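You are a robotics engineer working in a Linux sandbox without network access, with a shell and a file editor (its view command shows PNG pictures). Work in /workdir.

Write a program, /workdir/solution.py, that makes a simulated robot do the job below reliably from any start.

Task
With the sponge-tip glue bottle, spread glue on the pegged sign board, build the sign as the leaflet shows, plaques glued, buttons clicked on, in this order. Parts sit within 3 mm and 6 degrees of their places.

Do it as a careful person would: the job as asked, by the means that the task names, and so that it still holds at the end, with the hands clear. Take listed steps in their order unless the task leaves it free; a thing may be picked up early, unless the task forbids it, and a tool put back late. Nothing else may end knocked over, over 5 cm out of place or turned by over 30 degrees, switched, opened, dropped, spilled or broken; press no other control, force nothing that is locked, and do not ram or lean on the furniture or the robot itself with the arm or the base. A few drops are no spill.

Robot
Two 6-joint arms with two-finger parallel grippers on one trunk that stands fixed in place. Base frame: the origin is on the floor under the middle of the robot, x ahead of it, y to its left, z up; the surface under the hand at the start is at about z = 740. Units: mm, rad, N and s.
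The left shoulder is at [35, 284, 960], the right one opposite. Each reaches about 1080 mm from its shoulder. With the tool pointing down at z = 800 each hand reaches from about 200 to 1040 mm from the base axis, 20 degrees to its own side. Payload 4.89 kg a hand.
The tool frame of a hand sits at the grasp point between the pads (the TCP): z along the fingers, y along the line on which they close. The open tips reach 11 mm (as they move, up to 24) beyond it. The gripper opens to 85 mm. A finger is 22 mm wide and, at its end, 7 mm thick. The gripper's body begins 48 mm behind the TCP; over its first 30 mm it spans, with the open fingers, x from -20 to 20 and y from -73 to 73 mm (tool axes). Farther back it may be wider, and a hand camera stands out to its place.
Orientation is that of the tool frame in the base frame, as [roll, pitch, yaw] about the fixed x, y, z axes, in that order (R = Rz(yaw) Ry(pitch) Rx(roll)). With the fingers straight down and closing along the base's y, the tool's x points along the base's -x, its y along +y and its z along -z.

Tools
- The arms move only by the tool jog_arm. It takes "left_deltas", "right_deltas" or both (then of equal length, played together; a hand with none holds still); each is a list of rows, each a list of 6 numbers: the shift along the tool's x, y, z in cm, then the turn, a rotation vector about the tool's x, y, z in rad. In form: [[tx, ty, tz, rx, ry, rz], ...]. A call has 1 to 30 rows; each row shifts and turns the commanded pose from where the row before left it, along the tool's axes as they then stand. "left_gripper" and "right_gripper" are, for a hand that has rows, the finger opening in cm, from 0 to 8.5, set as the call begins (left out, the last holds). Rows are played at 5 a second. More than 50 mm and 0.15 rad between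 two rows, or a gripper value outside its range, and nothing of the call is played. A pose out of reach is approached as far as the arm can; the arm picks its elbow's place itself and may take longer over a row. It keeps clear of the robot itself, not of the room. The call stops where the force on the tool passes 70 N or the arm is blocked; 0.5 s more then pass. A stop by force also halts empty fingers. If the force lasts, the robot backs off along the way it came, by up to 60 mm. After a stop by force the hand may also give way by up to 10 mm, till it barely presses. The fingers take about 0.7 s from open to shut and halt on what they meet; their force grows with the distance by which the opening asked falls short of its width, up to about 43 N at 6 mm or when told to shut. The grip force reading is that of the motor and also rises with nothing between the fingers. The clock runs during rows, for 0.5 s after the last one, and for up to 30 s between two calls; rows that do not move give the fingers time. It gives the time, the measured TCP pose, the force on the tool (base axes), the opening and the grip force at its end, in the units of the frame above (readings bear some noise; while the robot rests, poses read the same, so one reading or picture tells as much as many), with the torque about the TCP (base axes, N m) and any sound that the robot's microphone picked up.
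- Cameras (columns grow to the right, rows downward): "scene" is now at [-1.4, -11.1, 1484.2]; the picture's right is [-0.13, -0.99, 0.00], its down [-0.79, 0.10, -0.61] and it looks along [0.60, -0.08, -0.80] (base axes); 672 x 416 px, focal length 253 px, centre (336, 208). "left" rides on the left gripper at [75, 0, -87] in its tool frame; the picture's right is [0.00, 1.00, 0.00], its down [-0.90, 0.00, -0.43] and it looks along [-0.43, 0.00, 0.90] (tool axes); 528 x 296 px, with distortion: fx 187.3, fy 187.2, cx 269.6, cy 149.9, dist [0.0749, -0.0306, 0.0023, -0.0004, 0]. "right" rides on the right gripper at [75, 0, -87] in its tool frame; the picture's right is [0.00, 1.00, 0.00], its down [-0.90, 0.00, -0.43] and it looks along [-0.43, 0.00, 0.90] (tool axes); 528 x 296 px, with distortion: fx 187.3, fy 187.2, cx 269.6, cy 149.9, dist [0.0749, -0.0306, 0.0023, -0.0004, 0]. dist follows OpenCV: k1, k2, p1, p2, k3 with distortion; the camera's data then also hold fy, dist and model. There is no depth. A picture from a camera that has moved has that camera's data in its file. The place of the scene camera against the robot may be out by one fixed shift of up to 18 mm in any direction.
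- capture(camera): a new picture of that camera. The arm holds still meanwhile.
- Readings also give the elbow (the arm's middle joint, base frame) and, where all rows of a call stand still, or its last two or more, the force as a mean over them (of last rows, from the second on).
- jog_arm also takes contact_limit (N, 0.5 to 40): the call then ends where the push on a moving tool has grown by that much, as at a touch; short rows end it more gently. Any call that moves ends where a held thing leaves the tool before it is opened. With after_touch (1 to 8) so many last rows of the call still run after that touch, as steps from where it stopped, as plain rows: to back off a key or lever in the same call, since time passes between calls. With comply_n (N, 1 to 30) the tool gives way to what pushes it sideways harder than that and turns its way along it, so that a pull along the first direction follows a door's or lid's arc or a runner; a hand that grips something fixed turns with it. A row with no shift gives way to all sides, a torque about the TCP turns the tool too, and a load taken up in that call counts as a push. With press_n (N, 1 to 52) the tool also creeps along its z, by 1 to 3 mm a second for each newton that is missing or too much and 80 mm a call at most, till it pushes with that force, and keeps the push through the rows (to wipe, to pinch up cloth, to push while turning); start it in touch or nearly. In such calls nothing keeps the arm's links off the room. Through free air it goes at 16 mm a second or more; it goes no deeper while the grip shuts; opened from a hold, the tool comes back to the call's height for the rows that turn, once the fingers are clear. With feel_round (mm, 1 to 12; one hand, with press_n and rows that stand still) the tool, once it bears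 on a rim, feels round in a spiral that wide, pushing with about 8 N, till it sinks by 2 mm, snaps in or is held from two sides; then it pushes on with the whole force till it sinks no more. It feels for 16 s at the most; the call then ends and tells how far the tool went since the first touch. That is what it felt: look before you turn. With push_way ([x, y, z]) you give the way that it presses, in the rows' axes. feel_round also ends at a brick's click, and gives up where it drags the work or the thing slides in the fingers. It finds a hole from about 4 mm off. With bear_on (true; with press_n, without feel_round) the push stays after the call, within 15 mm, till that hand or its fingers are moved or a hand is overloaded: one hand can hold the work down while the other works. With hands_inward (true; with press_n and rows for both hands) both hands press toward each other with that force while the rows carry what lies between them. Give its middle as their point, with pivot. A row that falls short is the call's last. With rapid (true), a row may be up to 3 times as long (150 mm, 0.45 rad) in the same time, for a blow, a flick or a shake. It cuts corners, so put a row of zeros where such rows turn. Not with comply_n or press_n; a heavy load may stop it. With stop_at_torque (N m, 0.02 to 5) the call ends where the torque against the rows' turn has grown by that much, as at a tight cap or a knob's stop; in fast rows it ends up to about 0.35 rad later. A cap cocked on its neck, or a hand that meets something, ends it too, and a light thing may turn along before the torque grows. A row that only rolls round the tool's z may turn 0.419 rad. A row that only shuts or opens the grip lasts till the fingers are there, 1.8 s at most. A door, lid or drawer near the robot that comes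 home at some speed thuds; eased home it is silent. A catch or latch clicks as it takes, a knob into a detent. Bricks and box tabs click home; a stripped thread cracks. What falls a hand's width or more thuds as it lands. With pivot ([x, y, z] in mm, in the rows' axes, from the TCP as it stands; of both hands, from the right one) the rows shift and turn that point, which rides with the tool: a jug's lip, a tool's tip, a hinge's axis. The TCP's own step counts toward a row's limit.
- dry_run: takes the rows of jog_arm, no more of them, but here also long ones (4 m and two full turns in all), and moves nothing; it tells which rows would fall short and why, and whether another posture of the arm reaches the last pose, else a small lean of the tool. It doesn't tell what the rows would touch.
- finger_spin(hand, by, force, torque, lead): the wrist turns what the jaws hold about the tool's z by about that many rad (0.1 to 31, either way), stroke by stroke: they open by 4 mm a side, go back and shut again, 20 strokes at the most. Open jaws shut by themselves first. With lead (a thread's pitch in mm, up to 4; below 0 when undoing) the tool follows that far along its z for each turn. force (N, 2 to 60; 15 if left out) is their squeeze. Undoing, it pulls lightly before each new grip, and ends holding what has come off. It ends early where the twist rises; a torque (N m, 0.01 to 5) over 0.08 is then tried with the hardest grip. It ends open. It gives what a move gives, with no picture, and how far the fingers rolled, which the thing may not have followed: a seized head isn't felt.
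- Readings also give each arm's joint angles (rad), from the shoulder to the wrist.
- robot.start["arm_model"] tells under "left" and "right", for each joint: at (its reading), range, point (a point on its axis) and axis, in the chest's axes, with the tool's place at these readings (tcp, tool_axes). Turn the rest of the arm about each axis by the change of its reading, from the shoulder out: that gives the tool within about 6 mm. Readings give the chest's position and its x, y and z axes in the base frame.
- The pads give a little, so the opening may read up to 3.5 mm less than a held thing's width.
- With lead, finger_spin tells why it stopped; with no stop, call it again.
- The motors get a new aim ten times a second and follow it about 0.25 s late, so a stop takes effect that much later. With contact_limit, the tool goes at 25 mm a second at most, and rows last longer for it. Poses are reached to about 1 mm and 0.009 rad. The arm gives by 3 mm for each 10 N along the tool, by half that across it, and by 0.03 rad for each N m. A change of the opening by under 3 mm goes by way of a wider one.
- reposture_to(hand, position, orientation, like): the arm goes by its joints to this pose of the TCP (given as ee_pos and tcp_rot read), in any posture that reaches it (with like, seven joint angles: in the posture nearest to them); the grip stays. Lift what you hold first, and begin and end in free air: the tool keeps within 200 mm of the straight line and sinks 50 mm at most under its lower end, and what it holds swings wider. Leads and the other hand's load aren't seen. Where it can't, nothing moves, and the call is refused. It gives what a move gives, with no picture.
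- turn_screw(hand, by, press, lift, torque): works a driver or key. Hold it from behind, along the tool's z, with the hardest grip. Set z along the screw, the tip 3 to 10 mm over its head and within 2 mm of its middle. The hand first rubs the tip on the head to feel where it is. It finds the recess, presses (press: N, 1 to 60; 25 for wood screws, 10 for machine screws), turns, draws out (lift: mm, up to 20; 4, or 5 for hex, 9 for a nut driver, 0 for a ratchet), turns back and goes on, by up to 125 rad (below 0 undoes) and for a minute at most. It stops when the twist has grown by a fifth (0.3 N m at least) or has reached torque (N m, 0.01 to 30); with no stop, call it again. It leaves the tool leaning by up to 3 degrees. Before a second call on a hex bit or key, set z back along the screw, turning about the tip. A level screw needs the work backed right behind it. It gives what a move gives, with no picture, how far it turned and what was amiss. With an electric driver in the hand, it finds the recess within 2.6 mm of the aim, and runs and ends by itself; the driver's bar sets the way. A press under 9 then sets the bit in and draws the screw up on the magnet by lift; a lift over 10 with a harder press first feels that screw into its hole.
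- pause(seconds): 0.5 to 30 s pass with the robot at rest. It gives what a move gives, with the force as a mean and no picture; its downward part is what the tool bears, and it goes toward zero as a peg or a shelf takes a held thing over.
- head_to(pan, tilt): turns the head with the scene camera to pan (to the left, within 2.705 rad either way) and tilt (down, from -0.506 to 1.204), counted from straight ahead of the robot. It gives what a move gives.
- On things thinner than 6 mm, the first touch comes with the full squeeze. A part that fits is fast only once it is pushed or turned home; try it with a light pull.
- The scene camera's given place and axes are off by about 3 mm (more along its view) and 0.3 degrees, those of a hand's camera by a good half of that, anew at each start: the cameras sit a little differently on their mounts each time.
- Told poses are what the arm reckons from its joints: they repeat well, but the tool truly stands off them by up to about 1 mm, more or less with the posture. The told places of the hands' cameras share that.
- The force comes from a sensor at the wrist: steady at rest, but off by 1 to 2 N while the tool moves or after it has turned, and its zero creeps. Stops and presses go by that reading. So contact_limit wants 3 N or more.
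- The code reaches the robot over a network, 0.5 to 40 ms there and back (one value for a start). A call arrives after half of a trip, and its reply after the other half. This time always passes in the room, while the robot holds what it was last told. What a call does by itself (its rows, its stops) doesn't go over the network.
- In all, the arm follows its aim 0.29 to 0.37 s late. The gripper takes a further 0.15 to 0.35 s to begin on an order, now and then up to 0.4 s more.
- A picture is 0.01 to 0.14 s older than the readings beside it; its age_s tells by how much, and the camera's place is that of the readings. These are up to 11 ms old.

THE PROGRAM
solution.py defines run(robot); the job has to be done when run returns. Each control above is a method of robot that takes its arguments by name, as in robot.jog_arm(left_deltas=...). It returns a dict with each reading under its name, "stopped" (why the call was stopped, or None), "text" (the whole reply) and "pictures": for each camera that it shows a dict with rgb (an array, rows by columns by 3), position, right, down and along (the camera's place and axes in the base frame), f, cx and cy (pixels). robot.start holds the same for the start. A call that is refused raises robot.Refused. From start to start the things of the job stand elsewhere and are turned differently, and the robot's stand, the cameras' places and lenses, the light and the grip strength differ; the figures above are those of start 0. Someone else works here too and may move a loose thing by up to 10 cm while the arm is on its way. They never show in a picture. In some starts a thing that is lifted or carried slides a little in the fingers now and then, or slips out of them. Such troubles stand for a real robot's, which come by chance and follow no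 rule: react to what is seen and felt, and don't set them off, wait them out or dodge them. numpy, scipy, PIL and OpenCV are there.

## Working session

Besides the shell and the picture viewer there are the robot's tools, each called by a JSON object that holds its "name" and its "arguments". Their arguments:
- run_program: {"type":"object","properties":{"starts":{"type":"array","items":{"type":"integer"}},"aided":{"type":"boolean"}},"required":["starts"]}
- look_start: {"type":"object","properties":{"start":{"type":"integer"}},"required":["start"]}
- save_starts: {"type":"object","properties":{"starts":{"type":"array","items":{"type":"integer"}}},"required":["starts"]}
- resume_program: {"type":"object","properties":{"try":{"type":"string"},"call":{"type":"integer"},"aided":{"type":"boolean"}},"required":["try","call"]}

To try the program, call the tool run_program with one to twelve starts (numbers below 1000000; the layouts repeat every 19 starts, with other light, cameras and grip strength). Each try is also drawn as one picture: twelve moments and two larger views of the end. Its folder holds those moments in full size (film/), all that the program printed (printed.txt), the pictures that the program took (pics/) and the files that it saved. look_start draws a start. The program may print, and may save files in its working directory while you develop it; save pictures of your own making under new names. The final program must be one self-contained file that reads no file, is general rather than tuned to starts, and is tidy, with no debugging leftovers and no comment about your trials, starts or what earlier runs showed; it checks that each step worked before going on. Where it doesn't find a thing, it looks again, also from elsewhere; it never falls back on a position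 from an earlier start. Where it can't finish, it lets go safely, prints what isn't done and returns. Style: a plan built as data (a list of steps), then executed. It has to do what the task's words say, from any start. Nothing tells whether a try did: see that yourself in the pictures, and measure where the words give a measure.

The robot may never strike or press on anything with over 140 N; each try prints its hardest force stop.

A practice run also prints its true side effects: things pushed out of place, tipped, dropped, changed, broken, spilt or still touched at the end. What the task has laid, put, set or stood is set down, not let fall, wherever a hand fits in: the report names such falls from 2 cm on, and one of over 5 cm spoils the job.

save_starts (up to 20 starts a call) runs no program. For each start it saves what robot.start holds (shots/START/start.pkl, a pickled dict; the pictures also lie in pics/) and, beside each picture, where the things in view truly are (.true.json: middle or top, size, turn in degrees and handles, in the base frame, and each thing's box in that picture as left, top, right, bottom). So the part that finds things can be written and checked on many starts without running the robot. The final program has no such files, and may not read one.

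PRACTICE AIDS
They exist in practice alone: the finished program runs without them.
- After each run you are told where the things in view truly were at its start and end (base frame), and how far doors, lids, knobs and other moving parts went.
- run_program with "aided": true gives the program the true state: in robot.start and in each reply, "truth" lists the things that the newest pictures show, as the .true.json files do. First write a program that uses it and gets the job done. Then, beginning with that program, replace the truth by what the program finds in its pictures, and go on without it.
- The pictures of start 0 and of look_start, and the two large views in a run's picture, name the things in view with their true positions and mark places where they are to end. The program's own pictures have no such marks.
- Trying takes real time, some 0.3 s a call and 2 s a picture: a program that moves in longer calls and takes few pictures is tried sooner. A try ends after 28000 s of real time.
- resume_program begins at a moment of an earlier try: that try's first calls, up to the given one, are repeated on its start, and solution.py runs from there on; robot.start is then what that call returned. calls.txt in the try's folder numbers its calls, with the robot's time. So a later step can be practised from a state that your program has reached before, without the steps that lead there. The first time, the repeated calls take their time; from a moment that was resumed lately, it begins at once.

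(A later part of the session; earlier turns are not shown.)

```bash
cd /workdir; cat src/00_head.py src/10_shapes.py src/20_gripper.py src/30_view.py
```

```text
"""Glues and builds the HO HO HO sign.

Every thing is found by fitting its known shape to the pictures of the hand cameras. The job is a
list of steps (make_plan) that Job executes one by one, checking each by sight and touch.
Lengths are in mm, angles in rad; a pose is a 4 x 4 matrix.
"""
import itertools
from dataclasses import dataclass

import cv2
import numpy as np
from numpy.linalg import inv, norm
from scipy.spatial import cKDTree
from scipy.spatial.transform import Rotation

PI = np.pi
UP = np.array([0.0, 0.0, 1.0])
TABLE_Z = 740.0
MAT_THICKNESS = 6.0
HALF_TABLE = 600.0      # from the board to the table's ends


# ---------------------------------------------------------------------------------------------
# Poses
# ---------------------------------------------------------------------------------------------

def shift(x=0.0, y=0.0, z=0.0):
    pose = np.eye(4)
    pose[:3, 3] = x, y, z
    return pose


def turn(x=0.0, y=0.0, z=0.0):
    pose = np.eye(4)
    pose[:3, :3] = cv2.Rodrigues(np.array([x, y, z], float))[0]
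    return pose


def motion(six):
    """The pose for a shift and a rotation vector."""
    return shift(*six[:3]) @ turn(*six[3:6])


def rotvec(pose):
    return Rotation.from_matrix(pose[:3, :3]).as_rotvec()


def apply(pose, points):
    return np.asarray(points, float) @ pose[:3, :3].T + pose[:3, 3]


def place_of(pose):
    return pose[:3, 3].copy()


def moved_to(pose, place):
    return shift(*(np.asarray(place) - pose[:3, 3])) @ pose


def at_height(pose, z):
    return shift(z=z - pose[2, 3]) @ pose


def nudged(pose, six):
    """The pose shifted along, and turned on the spot about, the outer frame's axes."""
    return moved_to(turn(*six[3:6]) @ pose, pose[:3, 3] + six[:3])


def offset(start, end):
    """The nudge that leads from one pose to another."""
    return np.r_[end[:3, 3] - start[:3, 3], rotvec(end @ inv(start))]


def yaw_of(pose):
    return np.arctan2(pose[1, 0], pose[0, 0])


def tilt_of(pose):
    return np.arccos(np.clip(pose[2, 2], -1, 1))


def is_upright(pose):
    return tilt_of(pose) < 0.45


def levelled(pose):
    """A round thing's pose, spun so that its y axis is level if it has tipped over."""
    if np.sin(tilt_of(pose)) < 0.3:
        return pose
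    return shift(*place_of(pose)) @ turn(z=np.arctan2(pose[1, 2], pose[0, 2])) @ turn(y=tilt_of(pose))


def gap(a, b):
    """Level distance between two poses."""
    return norm(a[:2, 3] - b[:2, 3])


def unit(vectors):
    vectors = np.asarray(vectors, float)
    return vectors / (norm(vectors, axis=-1, keepdims=True) + 1e-9)


def wrap(angle, period=2 * PI):
    return (angle + period / 2) % period - period / 2


# ---------------------------------------------------------------------------------------------
# Shapes
# ---------------------------------------------------------------------------------------------

# A sample of an edge: its place, its direction, the normals of the two faces that meet there, the
# way out of the coloured side, the height of the wall it borders and the length it stands for.
# A sharp edge shows even where both faces do; a tinted one borders the colour that the shape is
# sought by; a painted one lies flat on a face.
EDGE = np.dtype([("at", float, 3), ("along", float, 3), ("face1", float, 3), ("face2", float, 3),
                 ("out", float, 3), ("wall", float), ("length", float),
                 ("sharp", bool), ("tinted", bool), ("painted", bool)])


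def edge_samples(at, along, face1, face2, length, out=None, wall=0.0, sharp=True, tinted=True,
                 painted=False):
    edges = np.zeros(len(at), EDGE)
    out = unit(np.add(face1, face2)) if out is None else out
    values = at, along, face1, face2, out, wall, length, sharp, tinted, painted
    for name, value in zip(EDGE.names, values):
        edges[name] = value
    return edges


class Shape:
    """Edge samples for fitting, and solids (pose, lower corner, upper corner, test) for hiding."""

    def __init__(self, edges, solids=()):
        self.edges, self.solids = edges, list(solids)

    def __add__(self, other):
        return Shape(np.concatenate([self.edges, other.edges]), self.solids + other.solids)

    def placed(self, pose):
        edges = self.edges.copy()
        edges["at"] = apply(pose, edges["at"])
        for name in ("along", "face1", "face2", "out"):
            edges[name] = edges[name] @ pose[:3, :3].T
        return Shape(edges, [(pose @ own, *rest) for own, *rest in self.solids])

    def untinted(self):
        edges = self.edges.copy()
        edges["tinted"] = False
        return Shape(edges, self.solids)

    def hides(self, points, eye, steps=np.geomspace(1.5, 60, 14)):
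        """Which of the points the shape hides from the eye."""
        probes = points[:, None] + steps[:, None] * unit(eye - points)[:, None]
        probes, inside = probes.reshape(-1, 3), np.zeros(len(points) * len(steps), bool)
        for pose, low, high, test in self.solids:
            local = (probes - pose[:3, 3]) @ pose[:3, :3]
            near = np.flatnonzero((local[:, 0] > low[0]) & (local[:, 0] < high[0]))
            near = near[((local[near] > low) & (local[near] < high)).all(1)]
            inside[near] |= test(local[near])
        return inside.reshape(len(points), len(steps)).any(1)

    def seen_from(self, eye):
        """The samples that show from the eye, and which of them bound the sought colour."""
        edges = self.edges
        sight = eye - edges["at"]
        front1, front2 = ((edges[face] * sight).sum(1) > 0 for face in ("face1", "face2"))
        outline = front1 != front2
        shown = np.flatnonzero(outline | (front1 & edges["sharp"]))
        shown = shown[~self.hides(edges["at"][shown] + 0.3 * edges["out"][shown], eye)]
        return edges[shown], (edges["tinted"] & (outline | edges["painted"]))[shown]


def join(shapes):
    first, *rest = shapes
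    return sum(rest, first)


def spaced(start, end, spacing):
    """Evenly spaced points inside a segment, and their spacing."""
    start, end = np.asarray(start, float), np.asarray(end, float)
    count = max(1, round(norm(end - start) / spacing))
    return start + np.outer((np.arange(count) + 0.5) / count, end - start), norm(end - start) / count


def rounded_box(width, depth, radius=0.0, centre=(0, 0), corner_points=7):
    """A counter-clockwise outline."""
    points = []
    for quarter, (sx, sy) in enumerate(((1, 1), (-1, 1), (-1, -1), (1, -1))):
        for angle in (quarter + np.linspace(0, 1, corner_points if radius else 1)) * PI / 2:
            points.append((sx * (width / 2 - radius) + radius * np.cos(angle),
                           sy * (depth / 2 - radius) + radius * np.sin(angle)))
    points = np.array(points) + centre
    return points[norm(points - np.roll(points, 1, 0), axis=1) > 1e-6]


def prism(outline, height, cutouts=(), spacing=2.0):
    """An outline with cut-outs, extruded along z about its middle."""
    edges = []
    for loop in [np.asarray(outline, float)] + [np.asarray(c, float)[::-1] for c in cutouts]:
        for start, end in zip(loop, np.roll(loop, -1, 0)):
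            along = unit([*(end - start), 0])
            for side in (1, -1):
                at, length = spaced([*start, side * height / 2], [*end, side * height / 2], spacing)
                edges.append(edge_samples(at, along, side * UP, np.cross(along, UP), length,
                                          wall=height))
    high = np.r_[np.abs(outline).max(0), height / 2]
    mask = np.zeros((4 * high[1::-1] * 2 + 2).astype(int), np.uint8)
    cv2.fillPoly(mask, [np.int32((np.asarray(loop) + high[:2]) * 4 * 16)
                        for loop in (outline, *cutouts)], 1, shift=4)
    mask = cv2.erode(mask, np.ones((3, 3)), borderValue=0) > 0

    def test(points):
        return mask[tuple(np.rint((points + high)[:, 1::-1] * 4).astype(int).T)]
    return Shape(np.concatenate(edges), [(np.eye(4), -high, high, test)])


def lathe(profile, sharp=(), bands=None, facets=24, spacing=2.0):
    """A profile of (radius, z) points, running upwards on the outside, turned about z.

    sharp lists the points that form a visible rim. Where only some stretches of z have the sought
    colour, bands lists them.
    """
    profile = np.array(profile, float)
    angles = np.arange(facets) * 2 * PI / facets

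    def around(radial, axial, lead=0.0):
        return np.c_[radial * np.cos(angles + lead), radial * np.sin(angles + lead),
                     np.full(facets, axial)]

    def tinted(z):
        return bands is None or any(low <= z <= high for low, high in bands)

    slopes = unit(np.diff(profile, axis=0))
    normals = slopes[:, ::-1] * (1, -1)
    edges = []
    for start, end, slope, normal in zip(profile, profile[1:], slopes, normals):
        points, length = spaced(start, end, spacing)
        for point in points if normal[0] > 0.05 else ():
            edges.append(edge_samples(
                around(*point), around(*slope), around(*normal, -PI / facets),
                around(*normal, PI / facets), length, sharp=False, tinted=tinted(point[1])))
    for i, (radius, z) in list(enumerate(profile))[1:-1]:
        border = int(tinted(z - 0.1)) - int(tinted(z + 0.1))
        edges.append(edge_samples(
            around(radius, z), around(1, 0, PI / 2), around(*normals[i - 1]), around(*normals[i]),
            2 * PI * radius / facets, border * UP if border else None,
            sharp=i in sharp or border != 0, tinted=tinted(z), painted=border != 0))
    high, low = profile.max(0), profile[:, 1].min()
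    mask = np.zeros((int((high[1] - low) * 4) + 2, int(high[0] * 6) + 2), np.uint8)
    cv2.fillPoly(mask, [np.int32((profile - (0, low)) * 4 * 16)], 1, shift=4)
    mask = cv2.erode(mask, np.ones((3, 3))) > 0

    def test(points):
        return mask[np.rint((points[:, 2] - low) * 4).astype(int),
                    np.rint(norm(points[:, :2], axis=1) * 4).astype(int)]
    corners = np.array([-high[0], -high[0], low]), np.array([high[0], high[0], high[1]])
    return Shape(np.concatenate(edges), [(np.eye(4), *corners, test)])


# ---------------------------------------------------------------------------------------------
# The gripper's shape, in the tool frame
# ---------------------------------------------------------------------------------------------

WIDE_OPEN = 85.0
FINGERS_DOWN = turn(y=PI)
CAMERA_IN_TOOL = np.array([75.0, 0.0, -87.0])
CORNERS = np.array(list(itertools.product((-1, 1), repeat=3)))


def tip_reach(opening):
    """How far the fingertips stand beyond the TCP; they swing on links 57.5 mm long."""
    return np.sqrt(57.5 ** 2 - (opening / 2 - 5.7) ** 2) - 33.2


def gripper_boxes(opening):
    """Pose and half sizes of boxes round the gripper: the pads first, wrist and camera last."""
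    y, tip = opening / 2, tip_reach(opening)
    bars = [((y + 3.75, tip - 38), (y + 3.75, tip), 11, 3.75),
            ((y + 10.5, tip - 38), (y + 10.5, tip - 6.5), 9, 3.75),
            ((y + 7.5, tip - 52), (y + 7.5, tip - 38), 14, 7),
            ((y + 7.5, tip - 43), (y + 33, tip - 55), 14, 6),
            ((13, -77), (y + 6, tip - 46), 19.5, 7),
            ((y / 5 + 55, -88), (y + 28, tip - 48), 14, 7.5)]
    boxes = []
    for start, end, half_width, half_thickness in bars:
        middle, (dy, dz) = np.add(start, end) / 2, np.subtract(end, start)
        for side in (1, -1):
            boxes.append((shift(0, side * middle[0], middle[1]) @ turn(-np.arctan2(side * dy, dz)),
                          (half_width, half_thickness, np.hypot(dy, dz) / 2)))
    return boxes + [(shift(z=-70), (20, 20, 22)), (shift(z=-90), (30, 40, 20)),
                    (shift(-5, 0, -140), (50, 45, 60)), (shift(68, 0, -103), (28, 26, 22))]


def clearance(tool, opening, points):
    """The least distance between the gripper and any of the points that its tips go past."""
    local = apply(inv(tool), points)
    local = local[(norm(local - (0, 0, -70), axis=1) < 170) & (local[:, 2] < tip_reach(opening) + 0.3)]
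    least = 60.0
    for pose, half in gripper_boxes(opening) if len(local) else ():
        beyond = np.abs((local - pose[:3, 3]) @ pose[:3, :3]) - half
        least = min(least, (norm(np.maximum(beyond, 0), axis=1) + np.minimum(beyond.max(1), 0)).min())
    return least


def gripper_cloud(opening):
    return np.vstack([apply(pose, list(itertools.product(
        *(np.linspace(-size, size, int(size / 8) + 2) for size in half))))
        for pose, half in gripper_boxes(opening)])


# ---------------------------------------------------------------------------------------------
# Pictures
# ---------------------------------------------------------------------------------------------

def ramp(values, zero, one):
    return np.clip((values - zero) / (one - zero), 0, 1)


def sample(image, pixels, how=cv2.INTER_LINEAR):
    """The image's values at an array (rows, columns, 2) of pixel positions."""
    return cv2.remap(image, pixels.astype(np.float32), None, how, borderMode=cv2.BORDER_REPLICATE)


class View:
    """A white-balanced picture with its camera. A hand's view also knows where its gripper is."""

    def __init__(self, picture, mount=np.eye(4), tool=None, opening=None):
        self.told = shift(*picture["position"])
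        self.told[:3, :3] = Rotation.from_matrix(
            np.array([picture["right"], picture["down"], picture["along"]]).T).as_matrix()
        self.mount, self.tool = mount, tool
        self.focal = np.array([picture["f"], picture.get("fy", picture["f"])])
        self.centre = np.array([picture["cx"], picture["cy"]]) - 0.5
        self.dist = np.array(picture.get("dist", np.zeros(5)), float)
        image = cv2.GaussianBlur(np.asarray(picture["rgb"], np.float32), (0, 0), 0.7)
        peak = image.max(2)
        grey = (image.min(2) > 0.83 * peak) & (peak > 0.55 * np.percentile(peak, 97))
        self.image = image / np.median(image[grey] if grey.any() else peak.reshape(-1, 1), 0)
        self.clear = np.zeros(peak.shape, np.float32)
        self.clear[3:-3, 3:-3] = 1
        self.cues = {}
        if tool is not None:
            for pose, half in gripper_boxes(opening)[:-2]:
                self.cover(apply(tool @ pose, CORNERS * half))

    @property
    def camera(self):
        return self.told @ self.mount

    def to_pixels(self, points):
        """Projects points given in the camera's frame; those outside the lens land far away."""
        depth = np.maximum(points[..., 2], 1.0)
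        x, y = points[..., 0] / depth, points[..., 1] / depth
        k1, k2, p1, p2, k3 = self.dist
        r2 = np.minimum(x * x + y * y, 3.0)
        radial = 1 + r2 * (k1 + r2 * (k2 + r2 * k3))
        skew = np.clip(2 * (p1 * y + p2 * x), -0.1, 0.1)
        return np.stack([x * (radial + skew) + p2 * r2, y * (radial + skew) + p1 * r2],
                        -1) * self.focal + self.centre

    def project(self, points):
        return self.to_pixels(apply(inv(self.camera), points))

    def cover(self, points, mask=None):
        """Marks the hull of the points as hiding whatever lies behind it."""
        mask = self.clear if mask is None else mask
        pixels = self.project(points)
        if np.abs(pixels).max() < 3000:
            hull = cv2.convexHull(np.int32(pixels))
            cv2.fillConvexPoly(mask, hull, 0)
            cv2.polylines(mask, [hull], True, 0, 5)

    def cue(self, name):
        """How much each pixel looks like a material, from 0 to 1."""
        if name not in self.cues:
            red, green, blue = np.moveaxis(self.image + 0.04, 2, 0)
            self.cues[name] = CUES[name](np.log(red / green), np.log(green / blue),
                                         self.image.mean(2) + 0.005).astype(np.float32)
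        return self.cues[name]


# Materials by redness (log red/green), yellowness (log green/blue) and brightness.
CUES = {
    "red": lambda r, y, light: ramp(r - y, 0.2, 0.7),
    "green": lambda r, y, light: ramp(r, 0.0, -0.25) * ramp(y + 0.2 * r, -0.02, 0.08),
    "teal": lambda r, y, light: ramp(r, -0.05, -0.35) * ramp(y + 0.2 * r, 0.14, 0.06),
    "label": lambda r, y, light: ramp(r, -0.03, -0.2) * ramp(y + 0.2 * r, 0.1, 0.04),
    "gold": lambda r, y, light: ramp(y, 0.3, 0.48) * ramp(y - r, 0.1, 0.22) * ramp(r, 0.0, 0.12),
    "walnut": lambda r, y, light: (ramp(r, 0.08, 0.18) * ramp(r - y, -0.09, -0.01)
                                   * ramp(r - y, 0.4, 0.2) * ramp(light, 0.8, 0.6)),
    "mat": lambda r, y, light: ramp(np.hypot(r - 0.2, y - 0.3), 0.12, 0.06),
    "dowel": lambda r, y, light: ramp(cv2.morphologyEx(r + y, cv2.MORPH_TOPHAT, np.ones((19, 19))),
                                      0.05, 0.35),
    "ink": lambda r, y, light: ramp(light, 0.85, 0.45),
    "checks": lambda r, y, light: (np.tanh(7 * np.log(light / cv2.GaussianBlur(light, (0, 0), 7)))
                                   * ramp(np.hypot(r, y), 0.4, 0.25) * 0.8),
    "white": lambda r, y, light: ramp(np.hypot(r, y), 0.2, 0.1) * ramp(light, 0.45, 0.7),
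}


class Sighting:
    """The edges of a shape as one view should show them, and their matches in that view."""

    def __init__(self, view, shape, pose, cue, behind=()):
        """With a cue, only the borders of that colour are used. behind lists (shape, pose) pairs
        of things that may hide some of the edges."""
        eye = apply(inv(pose), place_of(view.camera))
        edges, bounding = shape.seen_from(eye)
        edges = edges[bounding] if cue else edges
        self.view, self.cue, self.full_length = view, cue, 1e-9
        if len(edges):
            pixels, _, scale, stretch = self.lay(edges, inv(view.camera) @ pose)
            keep = sample(view.clear, pixels[None])[0] > 0.99
            for other, where in behind:
                keep[keep] = ~other.hides(apply(inv(where) @ pose, edges["at"][keep]),
                                          apply(inv(where), place_of(view.camera)),
                                          np.arange(3.0, 110, 4))
            share = np.minimum(edges["length"] * stretch / 2.5, 1.5)
            self.full_length += share.sum()
            wall = edges["wall"] * scale * (edges["face2"] * unit(eye - edges["at"])).sum(1)
            trust = np.where((wall > 0.3) & (wall < 3) & (cue is None), 0.1, 1.0)
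            edges, share, trust = edges[keep], share[keep], trust[keep]
        else:
            share = trust = np.zeros(0)
        self.edges, self.share, self.trust = edges, share, trust

    def lay(self, edges, in_camera):
        """Pixels, outward normals, pixels per mm, and pixels per mm along each edge."""
        rotation = in_camera[:3, :3].T
        points = apply(in_camera, edges["at"])
        pixels = self.view.to_pixels(points)
        along = self.view.to_pixels(points + edges["along"] @ rotation) - pixels
        out = self.view.to_pixels(points + edges["out"] @ rotation) - pixels
        normals = unit(along[:, ::-1] * (1, -1))
        normals *= np.sign((normals * out).sum(1))[:, None]
        return pixels, normals, self.view.focal[0] / np.maximum(points[:, 2], 1), norm(along, axis=1)

    def match(self, in_camera, reach):
        """Seeks each edge within reach pixels along its normal."""
        pixels, self.normals, _, _ = self.lay(self.edges, in_camera)
        half = 2 if self.cue else 1
        count = int(np.ceil(2 * reach)) + 1
        steps = np.arange(-count - half, count + half + 1) * 0.5
        line = pixels[:, None] + steps[:, None] * self.normals[:, None]
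        side = 0.7 * (self.normals[:, ::-1] * (1, -1))[:, None]
        image = self.view.cue(self.cue) if self.cue else self.view.image
        profile = sum(sample(image, line + s * side, cv2.INTER_CUBIC) for s in (-1, 1)) / 2
        step = profile[:, :-2 * half] - profile[:, 2 * half:]
        step, steps = step if self.cue else norm(step, axis=2), steps[half + 1:-half - 1]
        before, here, after = step[:, :-2], step[:, 1:-1], step[:, 2:]
        peaks = np.where((here >= before) & (here > after), np.maximum(here, 0), 0)
        appeal = np.minimum(peaks, 0.8) if self.cue else np.sqrt(peaks)
        best = np.arange(len(pixels)), (appeal * np.exp(-0.7 * (steps / reach) ** 2)).argmax(1)
        bend = np.minimum(before[best] - 2 * here[best] + after[best], -1e-6)
        found = steps[best[1]] + np.clip(0.25 * (before[best] - after[best]) / bend, -0.3, 0.3)
        self.targets = pixels + found[:, None] * self.normals
        self.strength = ramp(peaks[best], *((0.08, 0.4) if self.cue else (0.03, 0.12)))
        self.weights = self.strength * self.share * self.trust

    def misses(self, in_camera):
        pixels = self.view.to_pixels(apply(in_camera, self.edges["at"]))
        return ((pixels - self.targets) * self.normals).sum(1)

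    def support(self, in_camera):
        """The length of edge that the picture bears out."""
        close = ramp(np.abs(self.misses(in_camera)), *((1.8, 0.8) if self.cue else (1.0, 0.4)))
        return (self.strength * self.share * close).sum()


def adjust(sightings, in_cameras, spread, reaches, start=None):
    """Robust least squares: finds the numbers for which in_cameras(numbers), the shape's pose in
    each camera, lays the edges on the pictures. spread is how far each number may be from zero."""
    spread = np.asarray(spread, float)
    numbers = np.zeros(len(spread)) if start is None else start

    def misses(at):
        return np.concatenate([s.misses(pose) for s, pose in zip(sightings, in_cameras(at))])

    for reach in reaches if sightings else ():
        for sighting, pose in zip(sightings, in_cameras(numbers)):
            sighting.match(pose, reach)
        weights = np.concatenate([s.weights for s in sightings]) / (0.3 + 0.25 * reach) ** 2
        miss = misses(numbers)
        slopes = np.array([misses(numbers + 1e-3 * row) - miss for row in np.diag(spread)]).T / 1e-3
        change = np.zeros(len(spread))
        for tolerance in reach * np.array([1.0, 0.5, 0.3, 0.25]):
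            weighted = slopes.T * (weights / (1 + ((miss + slopes @ change) / tolerance) ** 2))
            change = -np.linalg.solve(weighted @ slopes + np.eye(len(spread)),
                                      weighted @ miss + numbers / spread)
        numbers = numbers + change * spread
    return numbers


@dataclass
class Fit:
    pose: np.ndarray
    score: float    # the share of the edges in view that the pictures bear out
    seen: float     # how much of the shape the views show together, 1 for one whole view
    colour: float = 1.0     # the share of the outline that borders the right colour

    @property
    def belief(self):
        return np.sqrt(self.score * self.colour) * min(1.0, self.seen / 0.4)


def fit(views, shape, pose, spread, reaches, cue=None, behind=(), start=None):
    """Fits a shape to the views, within spread (along and about the base axes) of a pose."""
    numbers = np.zeros(6) if start is None else offset(pose, start)
    sightings = [Sighting(view, shape, nudged(pose, numbers), cue, behind) for view in views]
    sightings = [s for s in sightings if len(s.edges) > 3]
    cameras = [inv(s.view.camera) for s in sightings]

    def in_cameras(at):
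        moved = nudged(pose, at)
        return [camera @ moved for camera in cameras]

    numbers = adjust(sightings, in_cameras, spread, reaches, numbers)
    support = sum(s.support(p) for s, p in zip(sightings, in_cameras(numbers)))
    return Fit(nudged(pose, numbers), support / (sum(s.share.sum() for s in sightings) + 1e-9),
               sum(s.share.sum() / s.full_length for s in sightings))
```

```bash
cd /workdir; cat src/40_kinds.py src/50_search.py
```

```text
# ---------------------------------------------------------------------------------------------
# The things of the kit. A part's frame is at its middle, with the board's axes once it is on.
# The board's frame is in the middle of its face: x to the sign's right, y to its top.
# ---------------------------------------------------------------------------------------------

BOARD_HEIGHT = 13.7
ROWS = (94.0, 0.0, -94.0)
ROW_PEGS = (-42.25, -11.75, 11.75, 42.25)
PEGS = ([(x, y, 2.5, 19.7) for x in ROW_PEGS for y in ROWS]     # x, y, radius, height
        + [(0, y, 2.5, 9.7) for y in (47, -47)]
        + [(x, y, 3.0, 20.0) for x in (40, -40) for y in (147, -147)]
        + [(x, y, 3.0, 28.0) for x in (72, -72) for y in (143, -143)])


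@dataclass(eq=False)
class Kind:
    name: str
    cue: str
    shape: Shape
    count: int = 1
    folds: int = 2          # in how many turns about z it looks the same; 0 if it is round
    grips: tuple = ()       # ways to pinch it: (x, y, turn of the pads' line from y, width)
    depths: tuple = ()      # how far below its top the fingertips may go, the best first
    attitudes: list = None  # ways in which it may lie, over the ground at the origin
    probes: list = None     # (point, cue, weight) to seek it by, if not by its outline
    detail: float = 7.0     # how far off a guess may be before its edges get mixed up
    lookalikes: object = None   # gives, for a pose, others in which it looks much the same
    cloud: np.ndarray = None    # points that stand for it as an obstacle

    def __post_init__(self):
        points = self.shape.edges["at"]
        self.half = np.abs(points).max(0)
        if self.cloud is None:
            self.cloud = points[np.unique(np.rint(points / 3.5), axis=0, return_index=True)[1]]
        if self.attitudes is None:
            steps = int(norm(self.half[:2]) * 2 * PI / self.folds / 4) + 2 if self.folds else 1
            self.attitudes = [shift(z=-points[:, 2].min()) @ turn(z=angle) for angle in
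                              np.arange(steps) * 2 * PI / max(self.folds, 1) / steps]

    def turns(self):
        """The turns that leave it looking the same."""
        folds = self.folds or 12
        return [turn(z=2 * PI * i / folds) for i in range(folds)]


def holes(places, radius):
    return [rounded_box(2 * radius, 2 * radius, radius, place, 5) for place in places]


def board_shape():
    pegs = [lathe([(0, 0), (radius, 0), (radius, height - 1.9), (radius - 0.87, height), (0, height)],
                  sharp=(3,), facets=16, spacing=3).placed(shift(x, y))
            for x, y, radius, height in PEGS]
    plank = prism(rounded_box(159.4, 309.6), BOARD_HEIGHT, spacing=4).untinted()
    return join(pegs + [plank.placed(shift(z=-BOARD_HEIGHT / 2))])


def plaque_shape():
    """A drilled plate with the borders of the gingham checks on its paper side."""
    shape = prism(rounded_box(116, 58), 8, holes([(x, 0) for x in ROW_PEGS], 2.9)).untinted()
    lines = np.r_[-57, -45.5 + 12.5 * np.arange(9)], np.r_[-28, -21 + 12.5 * np.arange(4), 28]
    for axis, across in enumerate(np.eye(3)[:2]):
        along, others = np.eye(3)[1 - axis], lines[1 - axis]
        for i, line in enumerate(lines[axis][1:-1]):
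            for start, end in zip(others + 1.5, others[1:] - 1.5):
                at, length = spaced(start * along, end * along, 3)
                shape += Shape(edge_samples(at + line * across + 4 * UP, along, UP, UP, length,
                                            across if i % 2 else -across, painted=True))
    return shape


def snowflake_shape():
    side = np.array([(8.44, 2.16), (11.96, 4.61), (15.0, 1.1)])
    arm = np.vstack([side * (1, -1), side[::-1], (5.28, 3.05)])
    outline = np.vstack([arm @ turn(z=i * PI / 3)[:2, :2].T for i in range(6)])
    return prism(outline, 10, holes([(0, 0)], 2.7), spacing=1.5)


def letter_kind(letter, colour, count):
    drilled = holes([(-15.25, 0), (15.25, 0)], 2.75)
    if letter == "H":
        half = np.array([(21.9, -23.9), (21.9, 23.9), (8.5, 23.9), (8.5, 5.5), (-8.5, 5.5), (-8.5, 23.9)])
        shape, grips = prism(np.vstack([half, -half]), 12, drilled), [(12, 0, 0, 48)]
    else:
        shape = prism(rounded_box(43.8, 47.8, 17), 12, [rounded_box(17, 25, 7.2)] + drilled)
        grips = [(0, 0, 0, 48)]
    return Kind(f"{colour} {letter}", colour, shape, count, grips=(*grips, (0, 0, PI / 2, 44)),
                depths=(8, 5.5))


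def rail_shape(length, hole):
    """Its long edges say little about where it lies, so they count for less than ends and holes."""
    shape = prism(rounded_box(length, 16), 20, holes([(-hole, 0), (hole, 0)], 3.25), spacing=2.5)
    shape.edges["length"][np.abs(shape.edges["along"][:, 0]) > 0.999] *= 60 / length
    return shape


def tipped(height, tilt, ways):
    """Attitudes tipped over by an angle in so many directions."""
    return [shift(z=height) @ turn(z=2 * PI * i / ways) @ turn(y=tilt) for i in range(ways)]


def ring(radius, z, cue, weight):
    return [((radius * np.cos(angle), radius * np.sin(angle), z), cue, weight)
            for angle in np.arange(10) * PI / 5]


def bottle_kind():
    """The bottle's z runs from the sponge to its other end."""
    profile = [(0, -49), (9.7, -49), (9.7, -45.8), (12, -45.5), (12, -38), (16.6, -27.3),
               (16.6, 24), (16.6, 35), (16.6, 46), (13.3, 49), (0, 49)]
    probes = ring(16, 29.5, "label", 0.1) + ring(12, -42, "label", 0.05)
    probes += [((0, 0, z), cue, weight) for z in (-20, 45, 49)
               for cue, weight in (("white", 0.04), ("label", -0.3))]
    attitudes = tipped(49, 0, 1)
    for tilt in (0.6, 0.9, 1.2, PI / 2):
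        attitudes += tipped(49 * np.cos(tilt) + 16.6 * np.sin(tilt) ** 4, tilt, 24)
    return Kind("glue bottle", "label", lathe(profile, bands=[(-45.5, -38), (24, 35)], spacing=3),
                folds=0, attitudes=attitudes, probes=probes)


def leaflet_kind():
    """A sheet on a sloping stand, with the two dark pictures of the finished sign."""
    slope = turn(PI / 3)
    shape = prism(rounded_box(420, 297), 1, spacing=8).placed(shift(y=156, z=-0.6)).untinted()
    for picture in ([(82.5, 17.5), (118, 17.5), (118, 85.6), (82.5, 85.6)],
                    [(-136, 32.5), (-94.4, 19), (-65.6, 83), (-106, 94)]):
        for start, end in zip(picture, np.roll(picture, -1, 0)):
            (at, length), along = spaced([*start, 0], [*end, 0], 3), unit([*(end - start), 0])
            shape += Shape(edge_samples(at, along, UP, UP, length, np.cross(along, UP), painted=True))
    face = apply(slope, list(itertools.product(range(-212, 213, 8), range(4, 310, 8), [1])))
    return Kind("leaflet", "ink", shape.placed(slope), folds=1, cloud=face, detail=12,
                attitudes=[turn(z=angle - PI / 2) for angle in np.arange(-0.4, 0.4, 0.03)])


LEAFLET = leaflet_kind()
BOARD = Kind("board", "dowel", board_shape())
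PLAQUE = Kind("plaque", "checks", plaque_shape(), 3, depths=(6, 4.5), detail=5,
              grips=tuple((x, 0, 0, 58) for x in (15, 0, 30)), attitudes=tipped(4, 0, 72),
              lookalikes=lambda pose: [pose @ shift(-3.5, -4.5) @ turn(z=PI)])
SNOWFLAKE = Kind("snowflake", "gold", snowflake_shape(), 2, folds=6, depths=(7.5, 5),
                 grips=((0, 0, PI / 2, 30),), detail=3, attitudes=tipped(5, 0, 1),
                 probes=ring(6, 2, "gold", 0.02) + ring(11, 2, "gold", 0.1) + ring(20, 2, "gold", -0.1),
                 lookalikes=lambda pose: [pose @ turn(z=step * PI / 12) for step in (-1, 1, 2)])
RED_H, GREEN_H = letter_kind("H", "red", 2), letter_kind("H", "green", 1)
RED_O, GREEN_O = letter_kind("O", "red", 2), letter_kind("O", "green", 1)
SHORT_RAIL = Kind("short rail", "walnut", rail_shape(126, 40), 2, depths=(12, 6),
                  grips=tuple((x, 0, 0, 16) for x in (0, 22, 45)))
LONG_RAIL = Kind("long rail", "walnut", rail_shape(310, 143).placed(turn(z=PI / 2)), 2,
                 depths=(12, 6), grips=tuple((0, y, PI / 2, 16) for y in (52, 40, 0, 85)))
BUTTON = Kind("button", "gold",
              lathe([(0, 2), (3.3, 2), (3.3, -7), (8, -7), (8, 2.7), (6.9, 5.2), (3.8, 7), (0, 7)],
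                    sharp=(2, 3)), 4, folds=0, grips=((0, 0, 0, 16),), depths=(11.5, 9),
              lookalikes=lambda pose: [moved_to(attitude, place_of(pose)) for attitude in
                                       tipped(0, 0, 1) + tipped(0, PI, 1) + tipped(0, PI / 2, 10)])
BOTTLE = bottle_kind()
CUP = Kind("bottle stand", "teal",
           lathe([(18, -16), (20.5, -16), (20.5, 16), (18, 16), (18, -15.9)],
                 sharp=(2, 3), facets=36, spacing=4), folds=0)
LOOSE_KINDS = (LONG_RAIL, SHORT_RAIL, PLAQUE, RED_H, RED_O, GREEN_H, GREEN_O, CUP, BOTTLE,
               SNOWFLAKE, BUTTON)


@dataclass(eq=False)
class Thing:
    kind: Kind
    pose: np.ndarray
    score: float = 1.0

    def cloud(self):
        return apply(self.pose, self.kind.cloud)

    def overlaps(self, other):
        """Whether a good share of either one lies within the other's bounds."""
        return any((np.abs(apply(inv(a.pose), b.cloud())) < a.kind.half + (1, 1, 5)).all(1).mean()
                   > 0.45 for a, b in ((self, other), (other, self)))


# ---------------------------------------------------------------------------------------------
# Finding things
# ---------------------------------------------------------------------------------------------

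class Chart:
    """The views merged into maps of the table as seen from straight above."""
    CELL = 2.0
    BORDER = 90     # cells

    def __init__(self, views, low, high):
        self.views, self.layers = views, {}
        self.masks = [view.clear.copy() for view in views]
        self.grid = np.stack(np.meshgrid(*(np.arange(a, b, self.CELL, dtype=np.float32)
                                           for a, b in zip(low, high)), indexing="ij"), -1)

    def blank(self, things):
        """Leaves out of the maps what is accounted for."""
        for thing, (view, mask) in itertools.product(things, zip(self.views, self.masks)):
            view.cover(thing.cloud(), mask)
            self.layers = {}

    def layer(self, cue, z):
        """A colour cue as it looks if what shows it lies at that height."""
        if (cue, z) not in self.layers:
            size = self.grid.shape[1::-1]
            coarse = cv2.resize(self.grid, (size[0] // 3, size[1] // 3))
            points = np.dstack([coarse, np.full(coarse.shape[:2], z)])
            total, weights = np.float32(0), np.float32(0.003)
            for view, mask in zip(self.views, self.masks):
                nearness = (300 / norm(place_of(view.camera) - points, axis=2)) ** 6
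                pixels = cv2.resize(np.float32(view.project(points)), size)
                weight = sample(mask, pixels) * cv2.resize(np.float32(nearness), size)
                total, weights = total + weight * sample(view.cue(cue), pixels), weights + weight
            self.layers[cue, z] = np.pad(total / weights, self.BORDER, "edge")
        return self.layers[cue, z]

    def rectangles(self, cue, z):
        """Points, 4 mm apart, that fill the large, partly covered rectangles that show a cue."""
        mask = np.uint8(self.layer(cue, z)[self.BORDER:-self.BORDER, self.BORDER:-self.BORDER] > 0.5)
        for operation, size in ((cv2.MORPH_OPEN, 3), (cv2.MORPH_CLOSE, 23), (cv2.MORPH_OPEN, 31)):
            mask = cv2.morphologyEx(mask, operation, np.ones((size, size)))
        filled = np.zeros_like(mask)
        for outline in cv2.findContours(mask, cv2.RETR_EXTERNAL, cv2.CHAIN_APPROX_SIMPLE)[0]:
            if cv2.contourArea(outline) * self.CELL ** 2 > 150 ** 2:
                cv2.fillConvexPoly(filled, np.int32(cv2.boxPoints(cv2.minAreaRect(outline))), 1)
        points = self.grid[::2, ::2][filled[::2, ::2] > 0]
        return np.c_[points, np.full(len(points), z)]

    def seeds(self, kind, ground, count):
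        """The poses in which a kind of thing matches the maps best, for each way of lying."""
        rows, columns = self.grid.shape[:2]
        points, cues, weights = zip(*(kind.probes or outline_probes(kind)))
        for _, attitudes in itertools.groupby(kind.attitudes, lambda pose: pose[2, 3]):
            attitudes = list(attitudes)
            scores = np.zeros((len(attitudes), rows, columns), np.float32)
            for score, attitude in zip(scores, attitudes):
                cells = np.rint(apply(attitude, points) / (self.CELL, self.CELL, 6)).astype(int)
                for (row, column, z), cue, weight in zip(cells, cues, weights):
                    layer = self.layer(cue, ground + 6 * z)[row + self.BORDER:, column + self.BORDER:]
                    score += np.float32(weight) * layer[:rows, :columns]
            best = scores.max(0)
            peaks = np.argwhere((best >= cv2.dilate(best, np.ones((7, 7)))) & (best > 0.03))
            for row, column in sorted(peaks, key=lambda peak: -best[tuple(peak)])[:count]:
                yield shift(*self.grid[row, column], ground) @ attitudes[scores[:, row, column].argmax()]


def outline_probes(kind, most=80):
    """Pairs of points on both sides of the colour's borders, as many facing each way."""
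    edges = kind.shape.seen_from(1e5 * UP)[0]
    edges = edges[edges["tinted"] & (edges["at"][:, 2] > 0)]
    outs = unit(edges["out"] * (1, 1, 0))
    shares = np.cumsum(edges["length"] / ((outs @ outs.T) ** 2 @ edges["length"]))
    chosen = np.searchsorted(shares, shares[-1] * (np.arange(most) + 0.5) / most)
    return [(edges["at"][i] + side * min(2.5, 0.7 * kind.detail) * outs[i], kind.cue, -side / most)
            for side in (1, -1) for i in chosen]


def showing(views, kind, pose, least=0.2):
    """The nearest views in which a good part of a thing would show."""
    def share(view):
        return sample(view.clear, view.project(apply(pose, kind.cloud))[None]).mean()
    views = sorted(views, key=lambda view: norm(place_of(view.camera) - place_of(pose)))
    return [view for view in views if share(view) > least][:3]


def identify(views, kind, pose, behind=(), lean=0.06, alone=False):
    """Fits a kind of thing from a rough pose, first by its colour and then by all its edges.

    Unless the pose is to be tried alone, the kind's lookalike poses are tried too.
    """
    views = showing(views, kind, pose)
    if not views:
        return Fit(pose, 0.0, 0.0)
    reach = kind.detail * views[0].focal[0] / norm(place_of(views[0].camera) - place_of(pose))
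    reaches = np.maximum(reach * np.array([1, 0.8, 0.7, 0.5, 0.3]), 1.5)

    def refined(seed):
        twist = 0.2 if kind.folds or np.sin(tilt_of(seed)) > 0.3 else 1e-3
        spread = np.array([8, 8, 5, lean, lean, twist])
        rough = fit(views, kind.shape, seed, spread / (1, 1, 2, 5, 5, 1), reaches[:2], kind.cue, behind)
        rough = fit(views, kind.shape, seed, spread, reaches[2:], kind.cue, behind, rough.pose)
        fine = fit(views, kind.shape, seed, spread, (2, 1.5, 1.2), None, behind, rough.pose)
        return Fit(fine.pose if kind.folds else levelled(fine.pose), fine.score, fine.seen, rough.score)

    others = kind.lookalikes(pose) if kind.lookalikes and not alone else []
    return max(map(refined, [pose] + others), key=lambda found: found.belief)


def confirm(view, kind, pose, behind=()):
    """How well a view bears out, by edges and colour, that a thing has a pose."""
    edges, colour = (fit([view], kind.shape, pose, (0.5, 0.5, 0.3, 1e-3, 1e-3, 0.01), (2, 1.2), cue, behind)
                     for cue in (None, kind.cue if kind is not BOTTLE else None))
    return Fit(edges.pose, edges.score, edges.seen, colour.score)


def discover(chart, kind, count, known, ground=TABLE_Z + 4, guesses=()):
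    """Up to count things of a kind that the chart's views show beside the known things."""
    found = []
    tall = [(thing.kind.shape, thing.pose) for thing in known if thing.kind in (BOTTLE, CUP)]
    others = [thing for thing in known if {kind, thing.kind} != {BOTTLE, CUP}]
    for seed in [*guesses, *chart.seeds(kind, ground, 6 + 5 * count)] if count else ():
        rivals = others + [thing for thing in found if thing.score > 0.55]
        if not any(Thing(kind, seed).overlaps(other) for other in rivals):
            result = identify(chart.views, kind, seed, tall, lean=0.15 if kind is SNOWFLAKE else 0.06)
            found.append(Thing(kind, result.pose, result.belief))
    kept = []
    for thing in sorted(found, key=lambda thing: -thing.score):
        if thing.score > 0.3 and not any(thing.overlaps(other) for other in others + kept):
            kept.append(thing)
    return kept[:count]


def calibrate(views, shape, pose):
    """Finds how a hand's camera sits on its mount, and where the board is, from several views."""
    spread = (6, 6, 3, 0.002, 0.002, 0.03, 2, 2, 4, 0.004, 0.004, 0.007)
    numbers = np.zeros(12)

    def in_cameras(at):
        return [inv(view.told @ motion(at[6:])) @ nudged(pose, at) for view in views]

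    for cue, reaches in (("dowel", (8, 6, 4, 3)), (None, (2, 1.5)), (None, (1.2, 1.2))):
        sightings = [Sighting(view, shape, nudged(pose, numbers), cue) for view in views]
        numbers = adjust(sightings, in_cameras, spread, reaches, numbers)
        for view in views:
            view.mount = motion(numbers[6:])
    return motion(numbers[6:]), nudged(pose, numbers)
```

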